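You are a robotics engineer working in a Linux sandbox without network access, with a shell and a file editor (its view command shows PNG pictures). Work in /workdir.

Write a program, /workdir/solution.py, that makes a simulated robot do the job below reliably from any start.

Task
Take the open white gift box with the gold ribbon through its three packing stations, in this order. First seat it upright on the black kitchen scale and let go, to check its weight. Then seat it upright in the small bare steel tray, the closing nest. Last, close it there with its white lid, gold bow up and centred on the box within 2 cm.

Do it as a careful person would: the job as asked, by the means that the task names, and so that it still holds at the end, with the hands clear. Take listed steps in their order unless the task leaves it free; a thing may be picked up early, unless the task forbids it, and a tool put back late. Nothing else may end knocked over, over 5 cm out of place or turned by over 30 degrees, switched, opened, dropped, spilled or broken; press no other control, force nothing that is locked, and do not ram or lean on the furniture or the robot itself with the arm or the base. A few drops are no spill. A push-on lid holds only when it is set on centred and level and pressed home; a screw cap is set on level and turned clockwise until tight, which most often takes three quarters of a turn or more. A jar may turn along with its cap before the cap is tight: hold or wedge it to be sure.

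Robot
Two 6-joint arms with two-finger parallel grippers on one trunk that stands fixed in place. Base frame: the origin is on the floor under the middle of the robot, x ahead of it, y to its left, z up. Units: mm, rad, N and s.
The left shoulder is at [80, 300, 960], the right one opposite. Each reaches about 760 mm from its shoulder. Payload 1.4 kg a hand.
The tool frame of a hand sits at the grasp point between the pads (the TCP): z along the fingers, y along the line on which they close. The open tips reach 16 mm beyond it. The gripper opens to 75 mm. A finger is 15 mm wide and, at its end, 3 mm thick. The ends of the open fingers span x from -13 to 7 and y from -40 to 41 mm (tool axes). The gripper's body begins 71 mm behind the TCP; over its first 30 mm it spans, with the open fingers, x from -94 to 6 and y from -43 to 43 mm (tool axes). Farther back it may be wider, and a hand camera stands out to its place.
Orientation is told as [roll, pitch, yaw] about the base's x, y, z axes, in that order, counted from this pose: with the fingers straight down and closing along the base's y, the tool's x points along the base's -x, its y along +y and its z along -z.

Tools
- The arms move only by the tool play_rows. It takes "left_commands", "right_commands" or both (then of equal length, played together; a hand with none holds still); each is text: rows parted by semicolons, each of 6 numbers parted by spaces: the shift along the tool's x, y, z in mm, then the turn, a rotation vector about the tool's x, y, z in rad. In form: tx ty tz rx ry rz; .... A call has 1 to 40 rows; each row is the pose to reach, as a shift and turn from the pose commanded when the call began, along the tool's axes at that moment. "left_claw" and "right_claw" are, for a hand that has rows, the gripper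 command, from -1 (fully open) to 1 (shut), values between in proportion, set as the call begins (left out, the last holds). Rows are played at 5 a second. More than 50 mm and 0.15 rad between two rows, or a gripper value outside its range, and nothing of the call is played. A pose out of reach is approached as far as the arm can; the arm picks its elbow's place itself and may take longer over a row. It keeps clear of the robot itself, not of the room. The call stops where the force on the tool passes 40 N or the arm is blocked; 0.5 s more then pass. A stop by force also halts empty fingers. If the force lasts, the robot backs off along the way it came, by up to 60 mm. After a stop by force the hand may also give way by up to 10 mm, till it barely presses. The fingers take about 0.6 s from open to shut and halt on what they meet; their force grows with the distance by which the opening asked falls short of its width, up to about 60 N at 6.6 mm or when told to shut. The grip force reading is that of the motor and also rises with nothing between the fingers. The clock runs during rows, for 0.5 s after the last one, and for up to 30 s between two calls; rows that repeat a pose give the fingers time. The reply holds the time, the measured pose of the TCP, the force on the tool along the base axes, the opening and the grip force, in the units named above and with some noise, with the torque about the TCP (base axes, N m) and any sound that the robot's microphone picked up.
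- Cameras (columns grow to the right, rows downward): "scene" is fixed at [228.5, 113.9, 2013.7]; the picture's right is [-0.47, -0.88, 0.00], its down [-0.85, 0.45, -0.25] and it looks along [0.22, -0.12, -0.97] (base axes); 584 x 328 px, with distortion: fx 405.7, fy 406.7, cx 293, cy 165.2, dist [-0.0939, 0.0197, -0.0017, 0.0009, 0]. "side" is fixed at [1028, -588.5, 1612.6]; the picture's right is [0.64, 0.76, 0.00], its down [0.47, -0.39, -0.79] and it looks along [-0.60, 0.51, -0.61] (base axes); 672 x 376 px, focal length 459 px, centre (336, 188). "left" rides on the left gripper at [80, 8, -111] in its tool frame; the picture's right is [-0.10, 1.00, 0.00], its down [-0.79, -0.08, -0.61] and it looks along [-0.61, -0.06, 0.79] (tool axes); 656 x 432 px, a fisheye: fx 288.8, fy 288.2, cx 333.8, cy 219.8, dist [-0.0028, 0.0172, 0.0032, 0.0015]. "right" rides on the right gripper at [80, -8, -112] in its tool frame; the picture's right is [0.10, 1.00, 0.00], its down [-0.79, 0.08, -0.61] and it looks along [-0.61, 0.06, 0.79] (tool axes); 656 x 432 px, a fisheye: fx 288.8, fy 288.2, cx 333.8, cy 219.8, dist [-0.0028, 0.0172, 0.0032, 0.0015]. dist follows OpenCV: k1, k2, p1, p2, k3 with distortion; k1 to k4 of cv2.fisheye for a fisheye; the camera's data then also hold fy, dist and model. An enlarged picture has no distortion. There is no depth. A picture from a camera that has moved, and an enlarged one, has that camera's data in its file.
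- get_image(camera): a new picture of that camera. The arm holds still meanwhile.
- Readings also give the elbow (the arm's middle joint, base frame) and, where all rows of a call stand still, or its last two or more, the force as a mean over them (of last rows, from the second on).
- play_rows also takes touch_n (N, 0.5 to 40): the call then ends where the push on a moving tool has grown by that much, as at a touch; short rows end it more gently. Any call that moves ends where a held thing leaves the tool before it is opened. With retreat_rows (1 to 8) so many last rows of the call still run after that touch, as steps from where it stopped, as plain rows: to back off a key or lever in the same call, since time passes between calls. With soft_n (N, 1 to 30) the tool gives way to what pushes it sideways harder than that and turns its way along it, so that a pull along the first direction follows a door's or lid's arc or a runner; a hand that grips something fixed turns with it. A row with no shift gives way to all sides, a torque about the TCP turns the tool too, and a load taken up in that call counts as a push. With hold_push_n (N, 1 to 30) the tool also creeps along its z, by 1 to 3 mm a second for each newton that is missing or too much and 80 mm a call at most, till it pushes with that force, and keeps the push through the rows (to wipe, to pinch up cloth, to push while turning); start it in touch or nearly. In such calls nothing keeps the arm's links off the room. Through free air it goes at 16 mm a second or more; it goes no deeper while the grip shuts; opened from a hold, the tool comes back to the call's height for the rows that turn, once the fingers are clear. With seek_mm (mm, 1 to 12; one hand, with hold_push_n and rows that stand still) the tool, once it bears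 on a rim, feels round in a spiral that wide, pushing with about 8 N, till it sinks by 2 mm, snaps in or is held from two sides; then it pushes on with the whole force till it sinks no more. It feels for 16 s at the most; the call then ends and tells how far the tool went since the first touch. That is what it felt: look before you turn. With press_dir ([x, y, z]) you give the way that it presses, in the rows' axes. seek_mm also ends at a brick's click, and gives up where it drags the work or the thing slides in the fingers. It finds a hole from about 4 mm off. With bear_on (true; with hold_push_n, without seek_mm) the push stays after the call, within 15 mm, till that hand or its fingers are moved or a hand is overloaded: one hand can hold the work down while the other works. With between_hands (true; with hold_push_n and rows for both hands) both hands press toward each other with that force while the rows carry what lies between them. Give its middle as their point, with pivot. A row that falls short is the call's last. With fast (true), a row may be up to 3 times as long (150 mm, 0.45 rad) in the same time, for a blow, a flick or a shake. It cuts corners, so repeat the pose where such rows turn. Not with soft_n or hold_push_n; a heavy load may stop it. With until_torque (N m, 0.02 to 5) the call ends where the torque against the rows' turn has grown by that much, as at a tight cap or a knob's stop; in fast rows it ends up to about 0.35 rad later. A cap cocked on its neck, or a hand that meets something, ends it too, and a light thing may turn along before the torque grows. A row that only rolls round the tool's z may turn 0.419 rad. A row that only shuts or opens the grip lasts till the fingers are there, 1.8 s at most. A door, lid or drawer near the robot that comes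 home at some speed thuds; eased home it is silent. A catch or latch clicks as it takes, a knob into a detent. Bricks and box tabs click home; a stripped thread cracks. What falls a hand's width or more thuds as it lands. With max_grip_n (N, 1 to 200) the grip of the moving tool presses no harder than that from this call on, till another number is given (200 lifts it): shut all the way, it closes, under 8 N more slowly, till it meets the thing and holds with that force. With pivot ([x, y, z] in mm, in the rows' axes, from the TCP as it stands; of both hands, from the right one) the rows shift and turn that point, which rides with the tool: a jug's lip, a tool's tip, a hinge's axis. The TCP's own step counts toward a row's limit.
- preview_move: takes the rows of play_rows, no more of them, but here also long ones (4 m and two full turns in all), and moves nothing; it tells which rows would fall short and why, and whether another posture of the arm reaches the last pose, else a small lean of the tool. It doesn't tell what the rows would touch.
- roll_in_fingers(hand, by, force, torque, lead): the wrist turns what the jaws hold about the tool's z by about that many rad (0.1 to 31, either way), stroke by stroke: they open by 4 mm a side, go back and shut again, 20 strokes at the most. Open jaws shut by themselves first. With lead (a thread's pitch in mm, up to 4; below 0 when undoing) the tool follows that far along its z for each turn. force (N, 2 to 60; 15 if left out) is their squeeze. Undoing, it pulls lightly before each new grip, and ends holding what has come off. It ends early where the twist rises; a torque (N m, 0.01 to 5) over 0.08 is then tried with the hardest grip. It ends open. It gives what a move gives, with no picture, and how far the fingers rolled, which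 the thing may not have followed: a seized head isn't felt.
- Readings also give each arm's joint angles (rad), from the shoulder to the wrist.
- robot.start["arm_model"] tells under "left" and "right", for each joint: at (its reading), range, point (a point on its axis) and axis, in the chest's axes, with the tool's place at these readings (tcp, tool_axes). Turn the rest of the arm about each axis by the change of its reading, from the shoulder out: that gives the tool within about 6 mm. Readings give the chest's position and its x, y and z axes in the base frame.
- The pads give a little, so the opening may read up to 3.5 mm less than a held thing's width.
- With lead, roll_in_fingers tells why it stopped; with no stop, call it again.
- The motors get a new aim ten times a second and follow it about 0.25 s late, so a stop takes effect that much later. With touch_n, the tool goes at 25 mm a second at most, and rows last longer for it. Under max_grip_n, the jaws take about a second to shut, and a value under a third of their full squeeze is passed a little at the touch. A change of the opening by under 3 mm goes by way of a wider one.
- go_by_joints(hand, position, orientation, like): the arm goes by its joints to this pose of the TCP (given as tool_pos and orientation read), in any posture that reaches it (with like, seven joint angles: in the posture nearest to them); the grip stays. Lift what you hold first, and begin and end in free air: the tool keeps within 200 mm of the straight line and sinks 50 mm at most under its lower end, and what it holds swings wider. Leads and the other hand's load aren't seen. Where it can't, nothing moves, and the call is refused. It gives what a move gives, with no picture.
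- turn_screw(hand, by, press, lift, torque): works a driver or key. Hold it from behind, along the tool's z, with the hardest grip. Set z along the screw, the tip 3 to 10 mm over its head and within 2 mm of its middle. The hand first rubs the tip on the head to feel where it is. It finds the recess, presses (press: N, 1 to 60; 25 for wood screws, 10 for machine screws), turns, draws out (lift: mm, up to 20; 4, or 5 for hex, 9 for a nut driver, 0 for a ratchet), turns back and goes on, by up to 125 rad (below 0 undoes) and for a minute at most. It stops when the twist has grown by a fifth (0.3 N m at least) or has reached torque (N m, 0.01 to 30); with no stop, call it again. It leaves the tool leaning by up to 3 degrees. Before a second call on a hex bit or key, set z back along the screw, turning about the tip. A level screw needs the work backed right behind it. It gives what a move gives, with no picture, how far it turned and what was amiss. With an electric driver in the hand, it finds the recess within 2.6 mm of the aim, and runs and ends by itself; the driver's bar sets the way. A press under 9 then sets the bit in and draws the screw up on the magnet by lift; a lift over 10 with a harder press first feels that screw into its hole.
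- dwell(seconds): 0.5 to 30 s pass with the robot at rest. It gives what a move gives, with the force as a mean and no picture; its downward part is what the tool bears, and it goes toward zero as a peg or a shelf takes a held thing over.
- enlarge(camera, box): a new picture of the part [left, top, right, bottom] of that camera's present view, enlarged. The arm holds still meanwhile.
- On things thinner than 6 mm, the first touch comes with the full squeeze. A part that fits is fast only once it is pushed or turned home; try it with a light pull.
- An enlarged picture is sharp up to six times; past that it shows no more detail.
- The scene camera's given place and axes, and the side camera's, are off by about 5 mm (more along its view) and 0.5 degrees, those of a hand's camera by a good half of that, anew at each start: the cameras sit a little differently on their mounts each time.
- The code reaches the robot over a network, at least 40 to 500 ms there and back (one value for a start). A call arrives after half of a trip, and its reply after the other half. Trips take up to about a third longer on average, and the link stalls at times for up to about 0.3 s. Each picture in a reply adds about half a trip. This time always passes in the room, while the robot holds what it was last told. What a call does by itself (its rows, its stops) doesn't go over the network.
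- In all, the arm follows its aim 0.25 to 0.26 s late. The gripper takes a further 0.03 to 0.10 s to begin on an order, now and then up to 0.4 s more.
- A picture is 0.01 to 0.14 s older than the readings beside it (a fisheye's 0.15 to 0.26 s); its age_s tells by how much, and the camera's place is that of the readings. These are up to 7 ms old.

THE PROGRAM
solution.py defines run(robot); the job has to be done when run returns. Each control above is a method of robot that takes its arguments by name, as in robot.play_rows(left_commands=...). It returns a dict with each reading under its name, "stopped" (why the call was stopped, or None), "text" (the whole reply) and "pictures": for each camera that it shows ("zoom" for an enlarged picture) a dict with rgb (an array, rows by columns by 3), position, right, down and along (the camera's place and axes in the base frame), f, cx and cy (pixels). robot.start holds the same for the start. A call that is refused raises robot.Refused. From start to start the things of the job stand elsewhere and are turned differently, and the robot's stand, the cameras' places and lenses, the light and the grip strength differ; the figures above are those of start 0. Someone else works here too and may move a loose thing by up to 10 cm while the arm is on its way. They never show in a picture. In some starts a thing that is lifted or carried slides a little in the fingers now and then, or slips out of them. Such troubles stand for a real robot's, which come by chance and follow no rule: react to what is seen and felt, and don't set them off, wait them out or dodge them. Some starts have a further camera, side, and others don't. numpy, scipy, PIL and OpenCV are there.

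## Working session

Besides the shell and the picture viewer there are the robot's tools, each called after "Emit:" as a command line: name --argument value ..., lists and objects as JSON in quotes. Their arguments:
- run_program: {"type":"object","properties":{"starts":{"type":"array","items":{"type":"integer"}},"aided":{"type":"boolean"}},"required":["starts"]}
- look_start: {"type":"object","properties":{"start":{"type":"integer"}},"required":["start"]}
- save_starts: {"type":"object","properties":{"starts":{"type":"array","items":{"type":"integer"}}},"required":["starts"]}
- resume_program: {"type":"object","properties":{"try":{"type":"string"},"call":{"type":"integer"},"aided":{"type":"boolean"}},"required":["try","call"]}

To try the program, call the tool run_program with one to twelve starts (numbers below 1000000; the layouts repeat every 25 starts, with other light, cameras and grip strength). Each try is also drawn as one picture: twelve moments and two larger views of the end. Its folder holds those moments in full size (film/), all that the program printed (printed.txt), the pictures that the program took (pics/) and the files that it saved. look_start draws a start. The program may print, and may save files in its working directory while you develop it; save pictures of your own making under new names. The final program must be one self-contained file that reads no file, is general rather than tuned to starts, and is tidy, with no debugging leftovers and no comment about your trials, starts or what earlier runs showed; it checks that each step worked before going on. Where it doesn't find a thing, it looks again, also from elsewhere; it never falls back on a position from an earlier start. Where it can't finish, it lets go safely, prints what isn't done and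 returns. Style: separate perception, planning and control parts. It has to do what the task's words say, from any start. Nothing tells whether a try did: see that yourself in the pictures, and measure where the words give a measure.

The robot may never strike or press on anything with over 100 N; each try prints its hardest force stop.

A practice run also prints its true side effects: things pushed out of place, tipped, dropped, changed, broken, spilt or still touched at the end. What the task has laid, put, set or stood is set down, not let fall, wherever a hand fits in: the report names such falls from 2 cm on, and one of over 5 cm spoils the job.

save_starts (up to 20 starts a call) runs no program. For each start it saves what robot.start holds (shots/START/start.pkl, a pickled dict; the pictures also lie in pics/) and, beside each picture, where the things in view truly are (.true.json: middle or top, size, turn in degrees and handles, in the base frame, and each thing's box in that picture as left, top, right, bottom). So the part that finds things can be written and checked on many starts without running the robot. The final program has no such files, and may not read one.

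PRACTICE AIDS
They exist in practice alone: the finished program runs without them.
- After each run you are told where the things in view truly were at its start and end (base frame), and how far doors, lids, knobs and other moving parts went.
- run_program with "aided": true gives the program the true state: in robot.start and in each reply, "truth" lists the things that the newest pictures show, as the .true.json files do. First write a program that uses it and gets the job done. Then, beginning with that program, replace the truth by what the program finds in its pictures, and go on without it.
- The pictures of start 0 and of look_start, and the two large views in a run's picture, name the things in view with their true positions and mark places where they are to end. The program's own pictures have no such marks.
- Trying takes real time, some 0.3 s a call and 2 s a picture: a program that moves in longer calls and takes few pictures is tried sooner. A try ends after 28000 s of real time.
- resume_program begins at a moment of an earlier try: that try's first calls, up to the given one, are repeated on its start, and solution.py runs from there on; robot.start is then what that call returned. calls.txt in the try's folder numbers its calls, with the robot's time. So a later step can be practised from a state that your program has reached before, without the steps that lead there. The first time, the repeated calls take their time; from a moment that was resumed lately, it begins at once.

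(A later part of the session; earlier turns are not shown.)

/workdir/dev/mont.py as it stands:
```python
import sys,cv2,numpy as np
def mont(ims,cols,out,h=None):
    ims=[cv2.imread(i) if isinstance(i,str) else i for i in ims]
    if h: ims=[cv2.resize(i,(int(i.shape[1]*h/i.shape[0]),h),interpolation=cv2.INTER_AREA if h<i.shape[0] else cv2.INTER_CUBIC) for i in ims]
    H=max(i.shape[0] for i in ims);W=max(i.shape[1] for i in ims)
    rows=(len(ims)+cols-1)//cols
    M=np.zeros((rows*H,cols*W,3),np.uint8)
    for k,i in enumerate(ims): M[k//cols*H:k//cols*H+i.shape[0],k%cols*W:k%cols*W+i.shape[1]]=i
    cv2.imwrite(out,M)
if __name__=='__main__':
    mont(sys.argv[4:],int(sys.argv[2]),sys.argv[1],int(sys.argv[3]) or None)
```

```bash
cd /workdir; cat src/h_job.py; cat dev/z_debug.py
```

```text
# ================================================================ the job

# ahead: the seat's offset along the base's x; drop: how far the thing sinks past the base's top;
# aim and fair: the misplacement (along, across the base) allowed before lowering and at the end.
Station = namedtuple('Station', 'thing base ahead drop aim fair words')
WEIGH = Station('box', 'scale', PAN_AHEAD, 0.0, (2.5, 2.5), (8, 7), 'weigh the box on the scale')
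NEST = Station('box', 'tray', 0.0, TRAY_RIM - TRAY_FLOOR, (4.0, 1.3), (22, 6), 'seat the box in the tray')
CLOSE = Station('lid', 'box', 0.0, LID_OVERLAP, (1.1, 1.1), (7, 7), 'close the box with its lid')

HELD_OPENING = {'box': (1.2, 6.0), 'lid': (6.0, 40.0)}
GRIP_FORCE = 40
TRAVEL_GAP, HOVER_GAP = 34.0, 8.0
MOST_TROUBLES = 10


def seat_of(world, station, like=None):
    """The thing's seated pose on its base: the quarter turn nearest to like, or to its own pose."""
    rise = SUPPORTS[station.thing][station.base]
    seat = world[station.base].pose @ upright(station.ahead, 0, rise, 0)
    yaw = yaw_of(world[station.thing].pose if like is None else like)
    return min(quarter_turns(seat), key=lambda option: abs(wrap(yaw_of(option) - yaw)))


def misplacement(world, station):
    """How far the corners of the thing's foot lie off their seat: along, across and above."""
    corners = [BOX_HALF * (SIDES[k] + SIDES[k - 1]) for k in range(4)]
    off = carry_points(world[station.thing].pose, corners) - carry_points(seat_of(world, station), corners)
    off = off @ world[station.base].pose[:3, :3]
    return np.r_[np.abs(off[:, :2]).max(axis=0), off[:, 2].max()]


def is_seated(world, station):
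    off = misplacement(world, station)
    return np.all(off[:2] < station.fair) and off[2] < 5.5


class Transfer:
    """One thing taken to its seat: one arm carries it while the other watches from the side."""

    def __init__(self, world, station):
        self.world, self.station, self.name = world, station, station.thing
        start, seat = world[self.name].pose, seat_of(world, station)
        others = world.solids(but=[self.name])
        lowest = max(start[2, 3], seat[2, 3] + station.drop, BENCH_Z + SCALE_TOP) + TRAVEL_GAP
        self.plan = plan_move({side: arm.chain for side, arm in world.arms.items()}, self.name, start,
                              quarter_turns(seat), travel_height(self.name, start, seat, lowest, others),
                              others)
        if self.plan is None:
            raise Trouble(f'no arm can take the {self.name} to the {station.base}')
        self.holder = world.arms[self.plan.side]
        self.watcher = world.arms['left' if self.plan.side == 'right' else 'right']
        self.grasp, self.origin = self.plan.grasp, start @ self.plan.skew
        self.reaching, self.lags = False, []

    def run(self):
        try:
            self.post_watcher()
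            self.pick()
            self.carry()
            self.set_down()
        except Trouble:
            self.put_back()
            raise
        finally:
            self.let_go()
        self.watch(self.world[self.name].pose, 8)
        debug('done', self)
        if not is_seated(self.world, self.station):
            raise Trouble(f'the {self.name} does not sit right on the {self.station.base}')

    # ---- checks

    def holds(self):
        low, high = HELD_OPENING[self.name]
        return self.holder.claw == SHUT and low < self.holder.opening < high

    def check_grip(self):
        if not self.holds():
            raise Trouble(f'the {self.name} is not in the fingers')

    def check_sight(self, arm, name, shift, turning, landmarks=False):
        if not self.world.sight(arm, name, shift, turning, landmarks):
            raise Trouble(f'the {arm.side} hand does not see the {name} where it was')

    def watch(self, guess, reach_mm, may_be_hidden=False):
        thing_seen, base_seen = self.world.track(self.name, guess, self.station.base, self.watcher, reach_mm)
        if not base_seen:
            raise Trouble(f'the {self.station.base} is not where it was')
        if not thing_seen and not may_be_hidden:
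            raise Trouble(f'the {self.name} is not where it should be')

    def watch_held(self, reach_mm, may_be_hidden=False):
        """See where the held thing is, and from that how it now sits in the fingers."""
        self.check_grip()
        self.watch(self.held_pose(), reach_mm, may_be_hidden)
        self.grasp = inverse(self.world[self.name].pose) @ self.holder.tool
        debug('watch', self)

    def held_pose(self):
        return self.holder.tool @ inverse(self.grasp)

    def height(self):
        return self.world[self.name].pose[2, 3] - seat_of(self.world, self.station)[2, 3]

    # ---- steps

    def way(self, start, end):
        """Tool poses that carry the thing level at its travel height from over start to over end."""
        start, end = lifted(start, self.plan.lift_z), lifted(end, self.plan.lift_z)
        return [frame @ self.grasp for frame in (start, *between(start, end, 3))]

    def post_watcher(self):
        world, goal, chain = self.world, self.plan.goal, self.holder.chain
        tools = self.way(self.origin, goal) + [backed(self.origin @ self.grasp, 110, 25)]
        busy = [solid for tool, angles in zip(tools, chain.solve(tools)[0])
                for solid in hand_solids(tool) + chain.link_solids(angles)]
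        lookout = plan_lookout(self.watcher.chain, self.watcher.mount, np.r_[goal[:2, 3], BENCH_Z + 65],
                               busy, world.solids() + thing_solids(self.name, goal), world.scene.pose[:3, 3])
        if lookout is None:
            raise Trouble(f'no hand can watch the {self.station.base}')
        self.watcher.move(lookout, speed=150)
        self.watcher.grip(OPEN, 2)
        self.check_sight(self.watcher, self.station.base, 15, 4 * DEG, landmarks=True)

    def pick(self):
        """Close in on the thing in three stages, looking after each, and grip it."""
        arm = self.holder
        far = backed(self.origin @ self.grasp, 110, 25)
        arm.move(arm.chain.raised(far, BENCH_Z + 190), far, speed=130)
        self.check_sight(arm, self.name, 15, 4 * DEG, landmarks=True)
        self.origin = self.world[self.name].pose @ self.plan.skew
        goal = self.origin @ self.grasp
        self.reaching = True
        arm.hoist(backed(goal, 55, 10), speed=80)
        self.check_sight(arm, self.name, 5, 1.5 * DEG)
        arm.hoist(shifted(goal, UP * 2), speed=50)
        self.check_sight(arm, self.name, 3, 1 * DEG)
        arm.settle(goal)
        debug('at grasp', self)
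        self.grasp = inverse(self.origin) @ arm.tool
        arm.grip(SHUT, 7, max_grip_n=GRIP_FORCE)
        debug('gripped', self)
        self.check_grip()

    def carry(self):
        """Lift the thing, see how it hangs, and take it level to a place high over its seat."""
        arm = self.holder
        rise = self.plan.lift_z - self.origin[2, 3] + 100 * np.sin(tilt_of(self.origin))
        arm.push(UP * (rise + 6), speed=60)
        self.watch_held(14, may_be_hidden=True)
        seat = seat_of(self.world, self.station, self.plan.goal)
        first, *further = self.way(self.held_pose(), seat)
        arm.hoist(first, *further, speed=80)
        self.check_grip()
        arm.ease(shifted(further[-1], -UP * 10), self.lags)
        self.watch_held(14)

    def align(self):
        """Bring the thing level and just above its seat; each failed try widens the aim a little."""
        for tries in range(10):
            tilt = tilt_of(self.world[self.name].pose)
            off = misplacement(self.world, self.station)[:2]
            low = self.height() < self.station.drop + HOVER_GAP + 7
            if low and max(*(off / self.station.aim), tilt / DEG) < 1 + 0.1 * tries:
                return
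            gap = HOVER_GAP + 6 * (off.max() > 7 or tilt > 3 * DEG)
            goal = shifted(seat_of(self.world, self.station), UP * (self.station.drop + gap))
            self.holder.ease(goal @ self.grasp, self.lags)
            self.watch_held(6)
        raise Trouble(f'the {self.name} cannot be lined up with the {self.station.base}')

    def lower(self):
        """Lower the thing in short steps until it bears on its seat. Tells whether it got there."""
        for _ in range(6):
            before = self.height()
            last = before < 12
            step = before + 5 if last else min(before - 4, 16)
            self.holder.push(-UP * step)
            self.watch_held(5)
            if last:
                return is_seated(self.world, self.station)
            blocked = before - self.height() < step - 6 or tilt_of(self.world[self.name].pose) > 3 * DEG
            if blocked and self.height() > 7:
                break
        return False

    def set_down(self):
        for _ in range(4):
            self.align()
            if self.lower():
                return
            clear = shifted(self.holder.tool, UP * (self.station.drop + 16 - self.height()))
            self.holder.ease(clear, self.lags)
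            self.watch_held(8)
        raise Trouble(f'the {self.name} does not go down onto the {self.station.base}')

    def put_back(self):
        """Stand a thing that is still in the fingers where it came from, or else where it is."""
        arm = self.holder
        if self.holds():
            try:
                arm.hoist(*self.way(self.held_pose(), self.origin), speed=70)
                arm.move(shifted(self.origin @ self.grasp, -UP * 8), speed=30)
            except Trouble:
                if self.holds():
                    down = self.world.stood(self.name, self.held_pose())
                    arm.move(shifted(down @ self.grasp, -UP * 8), speed=30)

    def let_go(self):
        arm = self.holder
        if arm.claw == SHUT:
            arm.relax()
            arm.grip(-0.3, 5)
            arm.claw = OPEN
        if self.reaching:
            arm.move(backed(arm.tool, 50, 30), speed=60)
        arm.rest()


class Job:
    def __init__(self, robot):
        self.arms = {side: Arm(robot, side) for side in ('left', 'right')}
        self.world = World(robot, self.arms)
        self.other_cameras = [name for name in robot.start['pictures'] if name == 'side']
        self.undone = [WEIGH, NEST, CLOSE]

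    def rest(self):
        for arm in self.arms.values():
            arm.rest()

    def find(self, name):
        """Look for a thing from above, and failing that from the side and with each hand."""
        world = self.world
        if world.look_for(name) or any(world.search(name, world.picture(camera))
                                       for camera in self.other_cameras):
            return
        for arm in self.arms.values():
            for tool in arm.chain.search_poses():
                arm.move(tool, speed=150)
                view = world.picture(arm.side)
                arm.rest()
                if world.search(name, view):
                    return
        raise Trouble(f'the {name} is not to be seen')

    def survey(self):
        for name in ('scale', 'tray', 'box', 'lid'):
            self.find(name)
        self.world.calibrate()

    def look_again(self, station):
        """Bring the bench up to date for a station; a box under its lid keeps its last place."""
        self.find(station.thing)
        covered = station is CLOSE and self.world['lid'].pose[2, 3] > BENCH_Z + BOX_HEIGHT / 2
        if not covered:
            self.find(station.base)
        for name in set(KINDS) - {station.thing, station.base}:
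            self.world.look_for(name)

    def advance(self):
        station = self.undone[0]
        self.look_again(station)
        if station is CLOSE and not is_seated(self.world, NEST):
            self.undone.insert(0, NEST)
            raise Trouble('the box is no longer seated in the tray')
        if not is_seated(self.world, station):
            Transfer(self.world, station).run()
        self.rest()
        self.undone.pop(0)

    def run(self):
        surveyed, troubles = False, 0
        while self.undone and troubles < MOST_TROUBLES:
            try:
                self.rest()
                if not surveyed:
                    self.survey()
                    surveyed = True
                self.advance()
            except Trouble as trouble:
                troubles += 1
                print(f'Trouble: {trouble}.')
                debug_say(trouble)
        if self.undone:
            print('Not done: ' + '; '.join(station.words for station in self.undone) + '.')


def run(robot):
    Job(robot).run()


# ---------------------------------------------------------------- development wrapper
import os as _os, pickle as _pickle, time as _time, traceback as _tb
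np.set_printoptions(precision=2, suppress=True, linewidth=200)
_LOG = open('debug.txt', 'w'); _STATE = {'n': 0, 'last': {}, 'truth': {}, 'fits': [], 'plays': []}
_TN = {'box': 'gift box', 'lid': 'box lid', 'tray': 'drip tray', 'scale': 'kitchen scale'}
def _say(*a):
    print(f"[{_STATE['n']}]", *a, file=_LOG); _LOG.flush()
def _desc(T): return f"{T[:3,3].round(1)} y{yaw_of(T)/DEG:.1f} l{(np.array([-T[1,2],T[0,2]])/DEG).round(1)}"
def debug(tag, tr):
    arm, name = tr.holder, tr.name
    L = _STATE['last']; t = _STATE['truth'].get(_TN[name]); d = difference(arm.reading, arm.command)
    _say(tag, name, _desc(tr.world[name].pose), 'off', misplacement(tr.world, tr.station).round(1), _STATE.pop('shares', ''),
         '| T', (t['centre'], t['yaw'], t['tilt'], t['foot_top_z'][0]) if t else None,
         '| lag', d[:3].round(1), 'w', arm.opening, 'g', tr.grasp[:3, 3].round(0), round(np.arccos(-tr.grasp[2, 2]) / DEG, 1))
def debug_shares(shares, n): _STATE['shares'] = f'{np.round(shares, 2)}x{n}'
def debug_say(t): _say('TROUBLE', t, _STATE.pop('shares', ''))
def debug_play(arm): _STATE['plays'].append((_STATE['n'], arm.side, arm.command.copy(), arm.reading.copy(), arm.angles.copy(), _STATE['last'].get(arm.side + '_contact_force')))
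class _Proxy:
    def __init__(s, r): s._r = r; s.start = r.start; s.Refused = r.Refused
    def __getattr__(s, n):
        f = getattr(s._r, n)
        def g(**k):
            _STATE['n'] += 1
            r = f(**k)
            if 'time' in r: _STATE['last'] = r
            for t in r.get('truth') or []:
                if 'centre' in t: _STATE['truth'][t['name']] = t
            if r.get('stopped'): _say('STOPPED', r['stopped'])
            extra = [l for l in r['text'].split('\n') if n == 'play_rows' and not l.startswith(('left_', 'right_', 'time', 'chest', 'left joints', 'right joints'))]
            if extra and not r.get('stopped'): _say('TEXT', extra)
            return r
        return g
_fit0 = World.fit
def _draw(view, things, hidden):
    im = np.ascontiguousarray(view.rgb[..., ::-1]).astype(np.uint8)
    for t in things:
        for m in match_thing(view, t, 2, hidden):
            e, s, P = misfit(m)
            for a, w, ee, ss in zip(view.project(P), m.weights, e, s):
                c = (0, 0, 255) if w == 0 else ((0, 200, 0) if abs(ee) < max(1, 1.2 * np.linalg.norm(ss)) else (255, 0, 255))
                cv2.circle(im, tuple(np.rint(a * 16).astype(int).tolist()), 16, c, -1, cv2.LINE_AA, 4)
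    return im
_view0 = View.__init__
def _view1(s, picture, camera):
    _view0(s, picture, camera); s.n = _STATE['n']
View.__init__ = _view1
def _fit1(s, pairs, reach, *a, **k):
    bodies = {id(b): b for v, t in pairs for b in (v.camera, t)}
    before = {i: (b.pose.copy(), b.guess.copy(), b.doubt.copy()) for i, b in bodies.items()}
    known = {n: t.pose.copy() for n, t in s.things.items()}
    r = _fit0(s, pairs, reach, *a, **k)
    _STATE['fits'].append(dict(pairs=[(v.n, id(v.camera), id(t), t.edges.__name__) for v, t in pairs], before=before,
        after={i: (b.pose.copy(), b.spread.copy()) for i, b in bodies.items()}, reach=reach, known=known, result=r,
        arms=[tuple(x) for a_ in s.arms.values() for x in a_.solids]))
    for v in {id(v): v for v, t in pairs}.values():
        cv2.imwrite(f'fit_{v.n:03d}.jpg', _draw(v, [t for w, t in pairs if w is v], s.hidden), [1, 88])
    return r
World.fit = _fit1
_sight0 = World.sight
def _sight1(s, arm, name, *a, **k):
    n0 = len(_STATE['fits']); r = _sight0(s, arm, name, *a, **k)
    _say('sight', arm.side, name, r, 'tries', len(_STATE['fits']) - n0, _STATE.pop('shares', [np.round(f['result'][0], 2) for f in _STATE['fits'][n0:]]), 'shift', arm.shift.round(1), 'twist', (turn_vector(arm.twist) / DEG).round(1))
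    return r
World.sight = _sight1
_confirm0 = World.confirm
def _confirm1(s, name, guess, *a, **k):
    n0 = len(_STATE['fits']); r = _confirm0(s, name, guess, *a, **k)
    _say('confirm', name, r, [round(float(f['result'][0]), 2) for f in _STATE['fits'][n0:]][1::2], _desc(s[name].pose if r else guess))
    return r
World.confirm = _confirm1
_run0 = run
def run(robot):
    t0 = _time.time()
    try: _run0(_Proxy(robot))
    except Exception:
        _say(_tb.format_exc()); print(_tb.format_exc()[-600:])
    _say('real time', round(_time.time() - t0))
    _pickle.dump(_STATE['fits'], open('fits.pkl', 'wb')); _pickle.dump(_STATE['plays'], open('plays.pkl', 'wb'))
```

Emit:
run_program --starts '[5,6,4,10,14,15]' --aided true

```text
start 5: the program ran to its end; ended at 180 s after 144 calls; force stops 0; side effects: none; picture: runs/011_start5/film.png
truly, at the start (base frame, mm): gift box middle [484.0, 390.0, 958.0], turned -123.0 degrees; kitchen scale pan top [528.0, 200.0, 928.0], turned -90.0 degrees; drip tray top [451.0, -36.0, 912.0], turned -4.0 degrees; box lid middle [523.0, -252.0, 936.0], turned 173.0 degrees; tool drawer middle [537.0, -530.0, 829.0], slid to 0.0 (shut 0.0, open 300.0); kitchen scale tare button middle [424.0, 145.0, 929.0], slid to -0.0 (shut 0.0, open 2.0); kitchen scale middle [510.0, 200.0, 919.0], turned -90.0 degrees
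truly, at the end (base frame, mm): gift box middle [455.0, -40.0, 962.0], turned -94.0 degrees; kitchen scale pan top [528.0, 200.0, 928.0], turned -90.0 degrees; drip tray top [451.0, -36.0, 912.0], turned -4.0 degrees; box lid middle [456.0, -41.0, 1011.0], turned 176.0 degrees; kitchen scale tare button middle [424.0, 145.0, 929.0], slid to -0.0 (shut 0.0, open 2.0); kitchen scale middle [510.0, 200.0, 919.0], turned -90.0 degrees; tool drawer middle [537.0, -530.0, 829.0], slid to 0.0 (shut 0.0, open 300.0); label drawer middle [537.0, 230.0, 829.0], slid to 0.0 (shut 0.0, open 300.0)
truly, parts that move: tool drawer slides from 0 (shut) to 300 (open) mm: 0 at the start, 0 to 0 on the way, 0 at the end; kitchen scale tare button slides from 0 (shut) to 2 (open) mm: -0 at the start, -0 to -0 on the way, -0 at the end; label drawer slides from 0 (shut) to 300 (open) mm: 0 at the start, 0 to 0 on the way, 0 at the end; thermometer key slides from 0 (shut) to 2 (open) mm: -0 at the start, -0 to -0 on the way, -0 at the end; dial turns from 0 (shut) to 355 (open) degrees: 0 at the start, 0 to 0 on the way, 0 at the end

start 6: the program ran to its end; ended at 180 s after 147 calls; force stops 0; side effects: none; picture: runs/011_start6/film.png
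truly, at the start (base frame, mm): gift box middle [536.0, 299.0, 958.0], turned 106.0 degrees; kitchen scale pan top [578.0, 100.0, 928.0], turned -90.0 degrees; drip tray top [536.0, -94.0, 912.0], turned -7.0 degrees; box lid middle [526.0, -286.0, 936.0], turned 101.0 degrees; kitchen scale tare button middle [474.0, 45.0, 929.0], slid to -0.0 (shut 0.0, open 2.0); drip tray middle [536.0, -97.0, 915.0], turned -7.0 degrees; kitchen scale middle [560.0, 100.0, 919.0], turned -90.0 degrees; label drawer middle [587.0, 130.0, 829.0], slid to 0.0 (shut 0.0, open 300.0); tool drawer middle [587.0, -630.0, 829.0], slid to 0.0 (shut 0.0, open 300.0)
truly, at the end (base frame, mm): gift box middle [539.0, -98.0, 962.0], turned 84.0 degrees; kitchen scale pan top [578.0, 100.0, 928.0], turned -90.0 degrees; drip tray top [536.0, -94.0, 912.0], turned -7.0 degrees; box lid middle [540.0, -98.0, 1011.0], turned 174.0 degrees
truly, parts that move: kitchen scale tare button slides from 0 (shut) to 2 (open) mm: -0 at the start, -0 to -0 on the way, -0 at the end; label drawer slides from 0 (shut) to 300 (open) mm: 0 at the start, 0 to 0 on the way, 0 at the end; tool drawer slides from 0 (shut) to 300 (open) mm: 0 at the start, 0 to 0 on the way, 0 at the end; thermometer key slides from 0 (shut) to 2 (open) mm: -0 at the start, -0 to -0 on the way, -0 at the end

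start 4: the program ran to its end; ended at 294 s after 335 calls; force stops 0; side effects: none; picture: runs/011_start4/film.png
truly, at the start (base frame, mm): gift box middle [559.0, 289.0, 958.0], turned -155.0 degrees; kitchen scale pan top [528.0, 100.0, 928.0], turned -90.0 degrees; drip tray top [433.0, -116.0, 912.0], turned 104.0 degrees; box lid middle [466.0, -407.0, 936.0], turned 58.0 degrees; kitchen scale tare button middle [424.0, 45.0, 929.0], slid to -0.0 (shut 0.0, open 2.0); kitchen scale middle [510.0, 100.0, 919.0], turned -90.0 degrees; label drawer middle [537.0, 130.0, 829.0], slid to 0.0 (shut 0.0, open 300.0); tool drawer middle [537.0, -630.0, 829.0], slid to 0.0 (shut 0.0, open 300.0); drip tray middle [436.0, -115.0, 915.0], turned 104.0 degrees; probe thermometer middle [650.0, 610.0, 917.0], turned -90.0 degrees
truly, at the end (base frame, mm): gift box middle [559.0, 289.0, 958.0], turned -155.0 degrees; kitchen scale pan top [528.0, 100.0, 928.0], turned -90.0 degrees; drip tray top [433.0, -116.0, 912.0], turned 104.0 degrees; box lid middle [466.0, -407.0, 936.0], turned 58.0 degrees; drip tray middle [436.0, -115.0, 915.0], turned 104.0 degrees; kitchen scale tare button middle [424.0, 45.0, 929.0], slid to -0.0 (shut 0.0, open 2.0); kitchen scale middle [510.0, 100.0, 919.0], turned -90.0 degrees
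truly, parts that move: kitchen scale tare button slides from 0 (shut) to 2 (open) mm: -0 at the start, -0 to -0 on the way, -0 at the end; label drawer slides from 0 (shut) to 300 (open) mm: 0 at the start, 0 to 0 on the way, 0 at the end; tool drawer slides from 0 (shut) to 300 (open) mm: 0 at the start, 0 to 0 on the way, 0 at the end; thermometer key slides from 0 (shut) to 2 (open) mm: -0 at the start, -0 to -0 on the way, -0 at the end
Trouble: the tray is not to be seen.
Trouble: the tray is not to be seen.
Trouble: the tray is not to be seen.
Trouble: the tray is not to be seen.
Trouble: the tray is not to be seen.
Trouble: the tray is not to be seen.
Trouble: the tray is not to be seen.
Trouble: the tray is not to be seen.
Trouble: the tray is not to be seen.
Trouble: the tray is not to be seen.
Not done: weigh the box on the scale; seat the box in the tray; close the box with its lid.

start 10: the program ran to its end; ended at 283 s after 324 calls; force stops 0; side effects: none; picture: runs/011_start10/film.png
truly, at the start (base frame, mm): gift box middle [550.0, 389.0, 958.0], turned 174.0 degrees; kitchen scale pan top [578.0, 100.0, 928.0], turned -90.0 degrees; drip tray top [516.0, -95.0, 912.0], turned 169.0 degrees; box lid middle [527.0, -411.0, 936.0], turned 78.0 degrees; drip tray middle [517.0, -92.0, 915.0], turned 169.0 degrees; kitchen scale tare button middle [474.0, 45.0, 929.0], slid to -0.0 (shut 0.0, open 2.0); wick drawer middle [587.0, 820.0, 829.0], slid to 0.0 (shut 0.0, open 300.0); probe thermometer middle [700.0, 610.0, 917.0], turned -90.0 degrees; tool drawer middle [587.0, -630.0, 829.0], slid to 0.0 (shut 0.0, open 300.0)
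truly, at the end (base frame, mm): gift box middle [550.0, 389.0, 958.0], turned 174.0 degrees; kitchen scale pan top [578.0, 100.0, 928.0], turned -90.0 degrees; drip tray top [516.0, -95.0, 912.0], turned 169.0 degrees; box lid middle [527.0, -411.0, 936.0], turned 78.0 degrees
truly, parts that move: kitchen scale tare button slides from 0 (shut) to 2 (open) mm: -0 at the start, -0 to -0 on the way, -0 at the end; wick drawer slides from 0 (shut) to 300 (open) mm: 0 at the start, 0 to 0 on the way, 0 at the end; tool drawer slides from 0 (shut) to 300 (open) mm: 0 at the start, 0 to 0 on the way, 0 at the end; label drawer slides from 0 (shut) to 300 (open) mm: 0 at the start, 0 to 0 on the way, 0 at the end
Trouble: the scale is not to be seen.
Trouble: the scale is not to be seen.
Trouble: the scale is not to be seen.
Trouble: the scale is not to be seen.
Trouble: the scale is not to be seen.
Trouble: the scale is not to be seen.
Trouble: the scale is not to be seen.
Trouble: the scale is not to be seen.
Trouble: the scale is not to be seen.
Trouble: the scale is not to be seen.
Not done: weigh the box on the scale; seat the box in the tray; close the box with its lid.

start 14: the program ran to its end; ended at 47 s after 52 calls; force stops 0; side effects: none; picture: runs/011_start14/film.png
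truly, at the start (base frame, mm): gift box middle [524.0, 152.0, 958.0], turned -44.0 degrees; kitchen scale pan top [628.0, -50.0, 928.0], turned -90.0 degrees; drip tray top [563.0, -274.0, 912.0], turned -12.0 degrees; box lid middle [565.0, -485.0, 936.0], turned 16.0 degrees; drip tray middle [562.0, -277.0, 915.0], turned -12.0 degrees; kitchen scale tare button middle [524.0, -105.0, 929.0], slid to -0.0 (shut 0.0, open 2.0); thermometer key middle [750.0, 362.0, 924.0], slid to -0.0 (shut 0.0, open 2.0); probe thermometer middle [750.0, 460.0, 917.0], turned -90.0 degrees; kitchen scale middle [610.0, -50.0, 919.0], turned -90.0 degrees; label drawer middle [637.0, -20.0, 829.0], slid to 0.0 (shut 0.0, open 300.0); wick drawer middle [637.0, 670.0, 829.0], slid to 0.0 (shut 0.0, open 300.0)
truly, at the end (base frame, mm): gift box middle [524.0, 152.0, 958.0], turned -44.0 degrees; kitchen scale pan top [628.0, -50.0, 928.0], turned -90.0 degrees; drip tray top [563.0, -274.0, 912.0], turned -12.0 degrees; box lid middle [565.0, -485.0, 936.0], turned 16.0 degrees; drip tray middle [562.0, -277.0, 915.0], turned -12.0 degrees
truly, parts that move: kitchen scale tare button slides from 0 (shut) to 2 (open) mm: -0 at the start, -0 to -0 on the way, -0 at the end; thermometer key slides from 0 (shut) to 2 (open) mm: -0 at the start, -0 to -0 on the way, -0 at the end; label drawer slides from 0 (shut) to 300 (open) mm: 0 at the start, 0 to 0 on the way, 0 at the end; wick drawer slides from 0 (shut) to 300 (open) mm: 0 at the start, 0 to 0 on the way, 0 at the end
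Trouble: no hand can watch the scale.
Trouble: no hand can watch the scale.
Trouble: no hand can watch the scale.
Trouble: no hand can watch the scale.
Trouble: no hand can watch the scale.
Trouble: no hand can watch the scale.
Trouble: no hand can watch the scale.
Trouble: no hand can watch the scale.
Trouble: no hand can watch the scale.
Trouble: no hand can watch the scale.
Not done: weigh the box on the scale; seat the box in the tray; close the box with its lid.

start 15: the program ran to its end; ended at 252 s after 155 calls; force stops 0; side effects: none; picture: runs/011_start15/film.png
truly, at the start (base frame, mm): gift box middle [444.0, 455.0, 958.0], turned -139.0 degrees; kitchen scale pan top [528.0, 150.0, 928.0], turned -90.0 degrees; drip tray top [478.0, -156.0, 912.0], turned -90.0 degrees; box lid middle [510.0, -365.0, 936.0], turned -79.0 degrees; drip tray middle [475.0, -156.0, 915.0], turned -90.0 degrees; tool drawer middle [537.0, -580.0, 829.0], slid to 0.0 (shut 0.0, open 300.0); kitchen scale tare button middle [424.0, 95.0, 929.0], slid to -0.0 (shut 0.0, open 2.0); kitchen scale middle [510.0, 150.0, 919.0], turned -90.0 degrees
truly, at the end (base frame, mm): gift box middle [477.0, -158.0, 962.0], turned -180.0 degrees; kitchen scale pan top [528.0, 150.0, 928.0], turned -90.0 degrees; drip tray top [478.0, -156.0, 912.0], turned -90.0 degrees; box lid middle [477.0, -159.0, 1011.0], turned 0.0 degrees; drip tray middle [475.0, -156.0, 915.0], turned -90.0 degrees; kitchen scale tare button middle [424.0, 95.0, 929.0], slid to -0.0 (shut 0.0, open 2.0); kitchen scale middle [510.0, 150.0, 919.0], turned -90.0 degrees; tool drawer middle [537.0, -580.0, 829.0], slid to 0.0 (shut 0.0, open 300.0)
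truly, parts that move: tool drawer slides from 0 (shut) to 300 (open) mm: 0 at the start, 0 to 0 on the way, 0 at the end; kitchen scale tare button slides from 0 (shut) to 2 (open) mm: -0 at the start, -0 to -0 on the way, -0 at the end; label drawer slides from 0 (shut) to 300 (open) mm: 0 at the start, 0 to 0 on the way, 0 at the end; thermometer key slides from 0 (shut) to 2 (open) mm: -0 at the start, -0 to -0 on the way, -0 at the end
Trouble: the left hand does not see the box where it was.
```

```bash
cd /workdir; for s in 4 10 14; do echo == $s; head -20 runs/011_start$s/debug.txt | cut -c1-200; done; echo == 15; grep -v 'confirm .* True' runs/011_start15/debug.txt | cut -c1-230
```

```text
== 4
[6] confirm scale True [0.74] [508.  100.2 910. ] y-0.6 l[0. 0.]
[8] confirm tray False [0.57] [ 432. -119.  910.] y104.0 l[-0.  0.]
[9] confirm tray False [0.5] [555. 316. 910.] y112.0 l[-0.  0.]
[10] confirm tray False [0.25] [423. -80. 910.] y104.0 l[-0.  0.]
[12] confirm tray False [0.57] [ 438. -134.  910.] y104.0 l[-0.  0.]
[13] confirm tray False [0.3] [555. 367. 910.] y24.0 l[-0.  0.]
[14] confirm tray False [0.21] [591. 349. 910.] y112.0 l[-0.  0.]
[18] confirm tray False [0.0] [603. 244. 910.] y100.0 l[-0.  0.]
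[19] confirm tray False [0.0] [735. 232. 910.] y112.0 l[-0.  0.]
[20] confirm tray False [0.0] [753. 271. 910.] y20.0 l[-0.  0.]
[24] confirm tray False [0.09] [609. 238. 910.] y116.0 l[-0.  0.]
[25] confirm tray False [0.0] [768. 307. 910.] y24.0 l[-0.  0.]
[26] confirm tray False [0.17] [ 459. -203.  910.] y104.0 l[-0.  0.]
[30] confirm tray False [0.57] [ 441. -113.  910.] y104.0 l[-0.  0.]
[31] confirm tray False [0.08] [ 792. -119.  910.] y12.0 l[-0.  0.]
[32] confirm tray False [0.47] [ 417. -146.  910.] y12.0 l[-0.  0.]
[36] confirm tray False [0.57] [ 420. -116.  910.] y104.0 l[-0.  0.]
[37] confirm tray False [0.14] [ 798. -131.  910.] y0.0 l[-0.  0.]
[38] confirm tray False [0.0] [609. 364. 910.] y152.0 l[-0.  0.]
[38] TROUBLE the tray is not to be seen 
== 10
[6] confirm scale False [0.56] [573. 106. 910.] y0.0 l[-0.  0.]
[7] confirm scale False [0.56] [600.  76. 910.] y88.0 l[-0.  0.]
[8] confirm scale False [0.55] [546.  76. 910.] y88.0 l[-0.  0.]
[10] confirm scale False [0.56] [561. 109. 910.] y0.0 l[-0.  0.]
[11] confirm scale False [0.38] [513. 109. 910.] y4.0 l[-0.  0.]
[12] confirm scale False [0.38] [603. 106. 910.] y176.0 l[-0.  0.]
[16] confirm scale False [0.33] [537. 118. 910.] y176.0 l[-0.  0.]
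[17] confirm scale False [0.25] [528.  79. 910.] y164.0 l[-0.  0.]
[18] confirm scale False [0.56] [585. 115. 910.] y176.0 l[-0.  0.]
[22] confirm scale False [0.56] [582.  91. 910.] y0.0 l[-0.  0.]
[23] confirm scale False [0.34] [540.  91. 910.] y176.0 l[-0.  0.]
[24] confirm scale False [0.57] [612.  64. 910.] y88.0 l[-0.  0.]
[28] confirm scale False [0.05] [528.  43. 910.] y4.0 l[-0.  0.]
[29] confirm scale False [0.51] [549.  79. 910.] y92.0 l[-0.  0.]
[30] confirm scale False [0.45] [ 507. -116.  910.] y172.0 l[-0.  0.]
[34] confirm scale False [0.56] [567. 100. 910.] y4.0 l[-0.  0.]
[35] confirm scale False [0.55] [534.  76. 910.] y84.0 l[-0.  0.]
[36] confirm scale False [0.55] [600.  76. 910.] y92.0 l[-0.  0.]
[36] TROUBLE the scale is not to be seen 
[38] confirm scale False [0.55] [573. 106. 910.] y0.0 l[-0.  0.]
== 14
[6] confirm scale True [0.99] [610.  -57.9 910. ] y-0.7 l[-0.  0.]
[8] confirm tray True [1.0] [ 559.1 -283.9  910. ] y166.8 l[-0.  0.]
[10] confirm box True [0.98] [526.9 144.4 910. ] y45.7 l[-0.  0.]
[12] confirm lid True [0.95] [ 559.5 -492.2  910. ] y15.0 l[-0. -0.]
[13] confirm box True [0.98] [529.1 146.2 910. ] y45.7 l[ 0. -0.]
[14] confirm scale True [0.99] [611.9 -55.8 910. ] y-0.6 l[-0.  0.]
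[15] confirm lid True [0.93] [ 561.6 -488.6  910. ] y14.9 l[-0. -0.]
[16] confirm tray True [1.0] [ 561.3 -281.2  910. ] y166.8 l[0. 0.]
[16] TROUBLE no hand can watch the scale 
[17] confirm box True [0.97] [529.  146.2 910. ] y45.7 l[ 0. -0.]
[18] confirm scale True [0.99] [611.9 -55.7 910. ] y-0.6 l[-0.  0.]
[19] confirm lid True [0.93] [ 561.6 -488.6  910. ] y14.9 l[-0. -0.]
[20] confirm tray True [1.0] [ 561.3 -281.2  910. ] y166.8 l[0. 0.]
[20] TROUBLE no hand can watch the scale 
[21] confirm box True [0.98] [529.  146.2 910. ] y45.7 l[ 0. -0.]
[22] confirm scale True [0.99] [611.9 -55.8 910. ] y-0.6 l[-0.  0.]
[23] confirm lid True [0.93] [ 561.6 -488.6  910. ] y14.9 l[-0. -0.]
[24] confirm tray True [1.0] [ 561.3 -281.1  910. ] y166.8 l[0. 0.]
[24] TROUBLE no hand can watch the scale 
[25] confirm box True [0.97] [529.  146.2 910. ] y45.7 l[ 0. -0.]
== 15
[19] sight right scale True tries 8 [0.8  0.   0.58 0.  ]x3 shift [ -2.7 -12.   -1.8] twist [ 0.5  1.5 -1.6]
[21] sight left box True tries 1 [0.99 0.62 0.   0.  ]x1 shift [-5.8 -7.3 -3. ] twist [-1.8  0.6  0. ]
[23] sight left box False tries 9 [np.float64(0.13), np.float64(0.13), np.float64(0.13), np.float64(0.13), np.float64(0.13), np.float64(0.13), np.float64(0.13), np.float64(0.13), np.float64(0.19)] shift [-5.8 -7.3 -3. ] twist [-1.
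[25] TROUBLE the left hand does not see the box where it was 
[27] confirm box False [0.06, 0.06] [437.5 444.6 910. ] y41.6 l[ 0. -0.]
[35] sight right scale True tries 1 [0.86 0.   0.66 0.  ]x1 shift [ -3.2 -11.1  -2.2] twist [ 0.7  1.5 -1.7]
[37] sight left box True tries 1 [1.   0.96 0.   0.  ]x1 shift [-4.4 -5.9 -1.3] twist [-1.8 -0.2  0.3]
[39] sight left box True tries 1 [0.98]x1 shift [-4.8 -8.8 -0.8] twist [-1.8 -0.1  0.4]
[41] sight left box True tries 1 [0.9]x1 shift [ -9.3 -11.3  -1.3] twist [-3.1 -0.7 -1.3]
[46] at grasp box [487.9 359.7 910. ] y41.9 l[-0. -0.] off [ 93.5 277.8 -18. ]  | T ([494.0, 369.0, 958.0], -139.0, 0, 910.0) | lag [ 2.2 -0.4 -1.1] w 75.0 g [ 0. 64. 67.] 45.0
[47] gripped box [487.9 359.7 910. ] y41.9 l[-0. -0.] off [ 93.5 277.8 -18. ]  | T ([493.0, 368.0, 959.0], -140.0, 0, 910.0) | lag [ 1.  -0.  -1.9] w 2.5 g [ 0. 63. 67.] 45.1
[50] watch box [481.3 357.9 959.6] y39.9 l[-0.3  1.1] off [ 96.9 272.7  33.3] [0.95 0.82 1.   0.88]x1 | T ([488.0, 368.0, 1008.0], -140.0, 1, 958.0) | lag [-2.9  0.1 -9.2] w 2.5 g [-0. 65. 67.] 44.9
[54] watch box [520.4 145.6 957. ] y0.4 l[0.9 1.4] off [ 3.2  3.5 31.7] [0.97 0.93 1.   0.78]x1 | T ([527.0, 153.0, 1006.0], -180.0, 2, 954.0) | lag [-2.6  0.6 -1.6] w 2.5 g [-2. 63. 68.] 45.1
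[57] watch box [524.4 142.  932.2] y0.6 l[-0.2  0.3] off [1.1 0.5 4.8] [0.96 0.98 1.   0.78]x1 | T ([530.0, 151.0, 981.0], -180.0, 1, 932.0) | lag [-1.6  0.4 -5.2] w 2.5 g [-2. 63. 68.] 45.0
[60] watch box [526.9 141.7 927.9] y0.6 l[-0.3 -0.4] off [3.6 0.9 0.7] [0.95 0.97 1.   0.78]x1 | T ([532.0, 150.0, 977.0], -180.0, 0, 928.0) | lag [-0.4 -0.2 -1. ] w 2.5 g [-2. 62. 67.] 45.1
[67] done box [526.8 141.9 927.5] y0.7 l[-0.  -0.1] off [ 3.6  0.5 -0.3] [0.99 0.97 1.   0.71]x1 | T ([532.0, 150.0, 976.0], -180.0, 0, 928.0) | lag [2.8 0.9 0.2] w 75.0 g [-2. 62. 67.] 45.1
[75] sight right tray True tries 1 [0.82 0.28 0.92 0.96]x1 shift [ -1.9 -12.6  -2. ] twist [-0.3  0.9 -1. ]
[77] sight left box True tries 1 [0.94 0.62 1.   0.9 ]x1 shift [-2.5 -8.  -1. ] twist [-2.3  0.2  0.3]
[79] sight left box True tries 1 [0.81]x1 shift [-5.3 -8.9 -6.2] twist [-1.7 -1.7 -0.2]
[81] sight left box True tries 1 [0.9]x1 shift [-7.5 -8.7 -1.8] twist [-3.2 -0.8 -1.2]
[83] at grasp box [526.6 142.  928. ] y0.8 l[-0. -0.] off [305.6  57.4  14. ]  | T ([532.0, 150.0, 976.0], -180.0, 0, 928.0) | lag [1.1 0.1 6.1] w 75.0 g [ 0. 64. 77.] 60.0
[84] gripped box [526.6 142.  928. ] y0.8 l[-0. -0.] off [305.6  57.4  14. ]  | T ([530.0, 149.0, 977.0], 179.0, 0, 928.0) | lag [ 0.6 -0.9  3.9] w 2.5 g [ 1. 64. 77.] 60.0
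[87] watch box [518.2 143.8 949.2] y-1.1 l[1.1 2.5] off [309.2  51.2  39.3] [1.   0.95 0.98 1.  ]x1 | T ([526.0, 151.0, 997.0], 178.0, 3, 945.0) | lag [ -2.4   0.3 -13.9] w 2.5 g [ 0. 64. 74.] 59.6
[91] watch box [ 470.3 -159.1  944.8] y0.0 l[2.6 0.4] off [ 5.3  2.6 34.2] [0.96 0.95 0.91 1.  ]x1 | T ([473.0, -154.0, 994.0], 180.0, 3, 942.0) | lag [ -1.8   1.1 -11.9] w 2.5 g [-1. 64. 75.] 58.7
[94] watch box [ 472.4 -164.1  928.7] y0.4 l[ 0.1 -0.2] off [ 0.6  0.2 14.9] [0.96 0.95 0.9  1.  ]x1 | T ([475.0, -157.0, 978.0], 180.0, 0, 929.0) | lag [ -1.9   0.6 -11.8] w 2.5 g [-1. 64. 75.] 58.6
[97] watch box [ 472.8 -165.3  921.2] y0.5 l[-0.  -0.4] off [1.6 0.4 7.7] [0.93 0.89 0.92 1.  ]x1 | T ([475.0, -156.0, 969.0], -180.0, 0, 920.0) | lag [-1.8  1.  -9.8] w 2.5 g [-1. 66. 74.] 58.5
[100] watch box [ 473.4 -167.5  915.8] y0.2 l[-0.2 -0.2] off [4.  0.6 2.4] [0.77 0.81 0.92 1.  ]x1 | T ([476.0, -158.0, 963.0], 180.0, 1, 914.0) | lag [-0.5 -0.4 -4. ] w 2.5 g [-0. 66. 73.] 59.1
[107] done box [ 473. -165.  914.] y0.1 l[ 0.4 -0.1] off [1.6 0.9 0.5] [0.79 0.83 0.94 1.  ]x1 | T ([476.0, -158.0, 962.0], 180.0, 0, 914.0) | lag [ 0.3 -0.6 -1.7] w 74.8 g [-0. 66. 73.] 59.1
[115] sight left box True tries 1 [0.8 0.  1.  0. ]x1 shift [  0.5 -12.8  -5. ] twist [-1.5  2.2  0.2]
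[117] sight right lid True tries 4 [0.79 0.   0.1  0.87]x3 shift [-6.5 -4.7 -1.1] twist [ 1.8 -0.4 -1.4]
[119] sight right lid True tries 1 [0.93]x1 shift [-5.7 -6.4 -2.7] twist [ 0.5 -0.1 -2.2]
[121] sight right lid True tries 1 [0.94]x1 shift [-5.2 -5.8 -2.6] twist [ 0.3  0.3 -2.3]
[122] at grasp lid [ 508.8 -372.9  910. ] y101.3 l[-0.  0.] off [ 50.7 222.5 -75. ]  | T ([510.0, -365.0, 936.0], -79.0, 0, 910.0) | lag [0.4 1.5 4.8] w 75.0 g [ 5.  1. 46.] 45.0
[123] gripped lid [ 508.8 -372.9  910. ] y101.3 l[-0.  0.] off [ 50.7 222.5 -75. ]  | T ([510.0, -363.0, 936.0], -48.0, 0, 910.0) | lag [1.1 1.  3.9] w 17.1 g [ 6.  1. 45.] 44.7
[126] watch lid [ 505.3 -369.9 1047.9] y131.8 l[-1.3  0.4] off [ 92.3 265.1  65. ] [0.79 0.71 0.89 0.83]x1 | T ([507.0, -363.0, 1073.0], -48.0, 0, 1047.0) | lag [-1.2  0.8 -0.3] w 17.1 g [ 1.  3. 43.] 43.9
[130] watch lid [ 471.4 -168.  1037.2] y179.8 l[-0.5  2.6] off [ 1.7  3.2 55.7] [0.74 0.83 0.99 0.77]x1 | T ([475.0, -161.0, 1062.0], 0.0, 2, 1033.0) | lag [-1.   0.4 -5. ] w 17.1 g [ 2. -0. 44.] 45.5
[133] watch lid [ 474.2 -169.4 1017.2] y179.7 l[-0.3  0.2] off [ 1.8  4.5 32.7] [0.67 0.7  0.98 0.74]x1 | T ([477.0, -158.0, 1043.0], 0.0, 1, 1016.0) | lag [ 0.4  0.1 -5.2] w 17.1 g [ 3. -4. 45.] 45.9
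[136] watch lid [ 472.8 -160.6 1020.8] y-179.3 l[ 0.3 -0.1] off [ 0.8  5.2 36.3] [0.83 0.74 0.98 0.72]x1 | T ([476.0, -154.0, 1045.0], 0.0, 1, 1017.0) | lag [-0.   1.  -4.9] w 17.1 g [ 2. -1. 44.] 45.7
[139] watch lid [ 472.4 -163.7 1019.8] y-180.0 l[0.3 0.1] off [ 0.5  1.4 35.2] [0.72 0.77 0.99 0.76]x1 | T ([475.0, -157.0, 1044.0], 0.0, 1, 1016.0) | lag [-0.6  1.  -3.5] w 17.1 g [ 2.  0. 44.] 45.6
[142] watch lid [ 472.8 -164.5 1007.2] y-179.9 l[ 0.2 -0.2] off [ 0.5  0.6 22.7] [0.67 0.77 0.98 0.62]x1 | T ([475.0, -158.0, 1032.0], 0.0, 1, 1004.0) | lag [-0.6  0.5 -1.2] w 17.1 g [ 3. -0. 43.] 45.8
[145] watch lid [ 472.8 -164.4  988.4] y-179.9 l[0.3 0.1] off [0.6 0.5 3.8] [0.8  0.89 0.98 0.64]x1 | T ([476.0, -158.0, 1013.0], 0.0, 1, 985.0) | lag [-0.3  0.7 -3.9] w 17.1 g [ 2. -0. 43.] 45.8
[148] watch lid [ 474.  -164.7  985.9] y-179.8 l[-0.2  0.5] off [1.  0.8 1.7] [0.82 0.88 0.98 0.57]x1 | T ([477.0, -158.0, 1011.0], 0.0, 1, 984.0) | lag [1.1 0.7 2. ] w 17.1 g [ 3. -0. 43.] 47.0
[154] done lid [ 474.  -166.6  986.4] y-179.7 l[-0.8  0.6] off [0.9 1.6 2.9] [0.88 0.88 0.99 0.6 ]x1 | T ([477.0, -159.0, 1011.0], 0.0, 0, 985.0) | lag [-0.  -0.1 -1. ] w 75.0 g [ 3. -0. 43.] 47.0
[155] real time 493
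```

```bash
cd /workdir; cat dev/lib.py dev/t2.py dev/t4.py dev/replay.py
```

```text
import json,pickle,glob,os,sys,time
for f in sorted(glob.glob('/workdir/src/[a-y]_*.py')): exec(compile(open(f).read(),f,'exec'))
from mont import mont
np.set_printoptions(precision=2,suppress=True,linewidth=170)
def load(p):
    c={k:(np.array(v) if isinstance(v,list) else v) for k,v in json.load(open(p+'.json')).items()}
    c['rgb']=cv2.imread(p+'.png')[...,::-1]; return c
def draw(view,things,k=2,reach=2,hidden=None):
    im=cv2.resize(np.ascontiguousarray(view.rgb[...,::-1]).astype(np.uint8),None,fx=k,fy=k,interpolation=cv2.INTER_CUBIC)
    for t in things:
        for m in match_thing(view,t,reach,hidden):
            e,s,P=misfit(m); px=view.project(P)
            for a,b,w,ee,ss in zip(px,m.pixels,m.weights,e,s):
                c=(0,0,255) if w==0 else ((0,255,0) if abs(ee)<max(1,1.2*np.linalg.norm(ss)) else (255,0,255))
                cv2.circle(im,tuple(np.rint(((a+.5)*k-.5)*16).astype(int).tolist()),20,c,-1,cv2.LINE_AA,4)
    return im
def desc(T): return f"{T[:3,3].round(1)} yaw {yaw_of(T)/DEG:.1f} lean {(np.array([-T[1,2],T[0,2]])/DEG).round(1)}"

def debug_shares(*a): print(a)
from lib import *
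TN={'box':'gift box','lid':'box lid','tray':'drip tray','scale':'kitchen scale pan'}
def truth(s):
    T={}
    for f in glob.glob(f'shots/{s}/pics/*.true.json'):
        for t in json.load(open(f))['things']:
            if t['name']=='drip tray' and 'top' in t and 'drip tray' in T: continue
            T[t['name']]=t
    return T
if __name__=='__main__':
  S=[int(a) for a in sys.argv[1:]] or sorted(int(os.path.basename(p)) for p in glob.glob('shots/*') if os.path.exists(p+'/start.pkl'))
  for s in S:
    d=pickle.load(open(f'shots/{s}/start.pkl','rb')); T=truth(s); p=d['pictures']['scene']
    v=View(p,Body(camera_pose(p))); out=[];t0=time.time()
    for n in KINDS:
        c=candidates(v,n); b=Body(c[0][1],(10,10,0),(0,0,5*DEG),KINDS[n].edges); sup=fit([(v,b)],8)[0]
        F=settle_symmetry(v,n,b.pose); t=T[TN[n]]; tc=np.array(t.get('centre',t.get('top')))[:2]-([18,0] if n=='scale' else 0)
        ty=t['yaw']+(90 if n=='scale' else 0); per={'box':90,'lid':180,'tray':180,'scale':360}[n]
        e=np.linalg.norm(F[:2,3]-tc); ey=wrap(yaw_of(F)/DEG-ty,per)
        out.append(f"{n} {c[0][0]:.2f}/{c[1][0]:.2f} s{sup:.2f} {e:3.0f} {ey:3.0f}"+(' BAD' if e>30 or abs(ey)>4 else ''))
    print(s,' | '.join(out),f'{time.time()-t0:.1f}s')
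from lib import *
from t2 import truth
for s in [x for x in range(25) if x!=7]:
    d=pickle.load(open(f'shots/{s}/start.pkl','rb')); T=truth(s)
    ch={h:Chain(d,h) for h in ('left','right')}
    mk=lambda t,dy=0: upright(*t.get('centre',t.get('top'))[:2],910,(t['yaw']+dy)*DEG)
    box=mk(T['gift box']); lid=mk(T['box lid']); tray=mk(T['drip tray']); pan=shifted(mk(T['kitchen scale pan'],90),UP*18)
    t0=time.time();out=[]
    f=lambda p,st: 'NONE' if p is None else f"{p.side[0]} t{np.arccos(-p.grasp[2,2])/DEG:.0f} m{p.margin:.2f} sk{yaw_of(p.skew)/DEG:.0f} z{p.lift_z:.0f} hd {np.arctan2((st@p.skew@p.grasp)[1,2],(st@p.skew@p.grasp)[0,2])/DEG:.0f}>{np.arctan2((p.goal@p.grasp)[1,2],(p.goal@p.grasp)[0,2])/DEG:.0f}"
    for n,st,goal,lz,ob in (('box',box,pan,960,thing_solids('lid',lid)),('box',pan,shifted(tray,UP*2),960,thing_solids('lid',lid)),('lid',lid,shifted(tray,UP*74),1041,thing_solids('box',tray))):
        lz=travel_height(n,st,goal,lz,ob)
        p=plan_move(ch,n,st,quarter_turns(goal),lz,ob); o=f(p,st)
        if p:
            oth='left' if p.side=='right' else 'right'
            tools=[shifted(p.goal@p.grasp,UP*20)]; busy=[x for t,a in zip(tools,ch[p.side].solve(tools)[0]) for x in hand_solids(t)+finger_solids(t,75)+ch[p.side].link_solids(a)]
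            R=Rotation.from_euler('xyz',d[oth+'_orientation']).as_matrix()@FINGERS_DOWN
            mount=inverse(pose(R,d[oth+'_tool_pos']))@camera_pose(d['pictures'][oth])
            spot=np.r_[goal[:2,3],975]
            lk=plan_lookout(ch[oth],mount,spot,busy,ob+thing_solids('box',goal),d['pictures']['scene']['position'])
            if lk is None: o+=' noLK'
            else: e=(lk@mount)[:3,3]-spot; o+=f" lk {np.arctan2(e[1],e[0])/DEG:.0f}/{np.hypot(*e[:2]):.0f}"
        out.append(o)
    print(s,' | '.join(out),f'{time.time()-t0:.1f}s')
from lib import *
def pics(run):
    """call number -> picture, in the order taken"""
    fs=sorted(f[:-4] for f in glob.glob(run+'/pics/*.png') if not os.path.basename(f).startswith('000'))
    ns=[int(l.split()[0]) for l in open(run+'/calls.txt') if l.split()[-1] in('get_image','enlarge')]
    return dict(zip(ns,fs))
def wire(im,view,solids,k=1,col=(0,255,255)):
    for s in solids:
        s=Solid(*s)
        C=np.stack(np.meshgrid(*[(0,1)]*3,indexing='ij'),-1).reshape(-1,3)
        for a in range(8):
            for b in range(a):
                if np.abs(C[a]-C[b]).sum()==1:
                    t=np.linspace(0,1,8)[:,None]
                    P=view.project(carry_points(s.frame,s.low+(C[a]*(1-t)+C[b]*t)*(s.high-s.low)))
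                    if P.min()>-5e3 and P.max()<5e3: cv2.polylines(im,[np.rint((P+.5)*k-.5).astype(np.int32)],False,col,1,cv2.LINE_AA)
    return im
if __name__=='__main__':
    run=sys.argv[1]; F=pickle.load(open(run+'/fits.pkl','rb')); P=pics(run); ims=[]
    for n in map(int,sys.argv[2:]):
        f=[f for f in F if any(p[0]==n for p in f['pairs'])][-1]; p=[p for p in f['pairs'] if p[0]==n][0]
        pic=load(P[n]); v=View(pic,Body(f['after'][p[1]][0]))
        im=cv2.resize((255*(pic['rgb'][...,::-1]/255)**0.6).astype(np.uint8),None,fx=1.5,fy=1.5,interpolation=cv2.INTER_CUBIC)
        ims.append(wire(im,v,f['arms'],1.5))
    mont(ims,2,'v/m.png')
```

```bash
cd /workdir; python3 dev/mont.py v/m.png 2 500 runs/011_start4/fit_006.jpg runs/011_start4/fit_008.jpg runs/011_start10/fit_006.jpg runs/011_start10/fit_007.jpg; ls runs/011_start10/pics | head; cat dev/mont.py
```

```text
000_left.json
000_left.png
000_right.json
000_right.png
000_scene.json
000_scene.png
000_side.json
000_side.png
006_scene.json
006_scene.png
import sys,cv2,numpy as np
def mont(ims,cols,out,h=None):
    ims=[cv2.imread(i) if isinstance(i,str) else i for i in ims]
    if h: ims=[cv2.resize(i,(int(i.shape[1]*h/i.shape[0]),h),interpolation=cv2.INTER_AREA if h<i.shape[0] else cv2.INTER_CUBIC) for i in ims]
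    H=max(i.shape[0] for i in ims);W=max(i.shape[1] for i in ims)
    rows=(len(ims)+cols-1)//cols
    M=np.zeros((rows*H,cols*W,3),np.uint8)
    for k,i in enumerate(ims): M[k//cols*H:k//cols*H+i.shape[0],k%cols*W:k%cols*W+i.shape[1]]=i
    cv2.imwrite(out,M)
if __name__=='__main__':
    mont(sys.argv[4:],int(sys.argv[2]),sys.argv[1],int(sys.argv[3]) or None)
```

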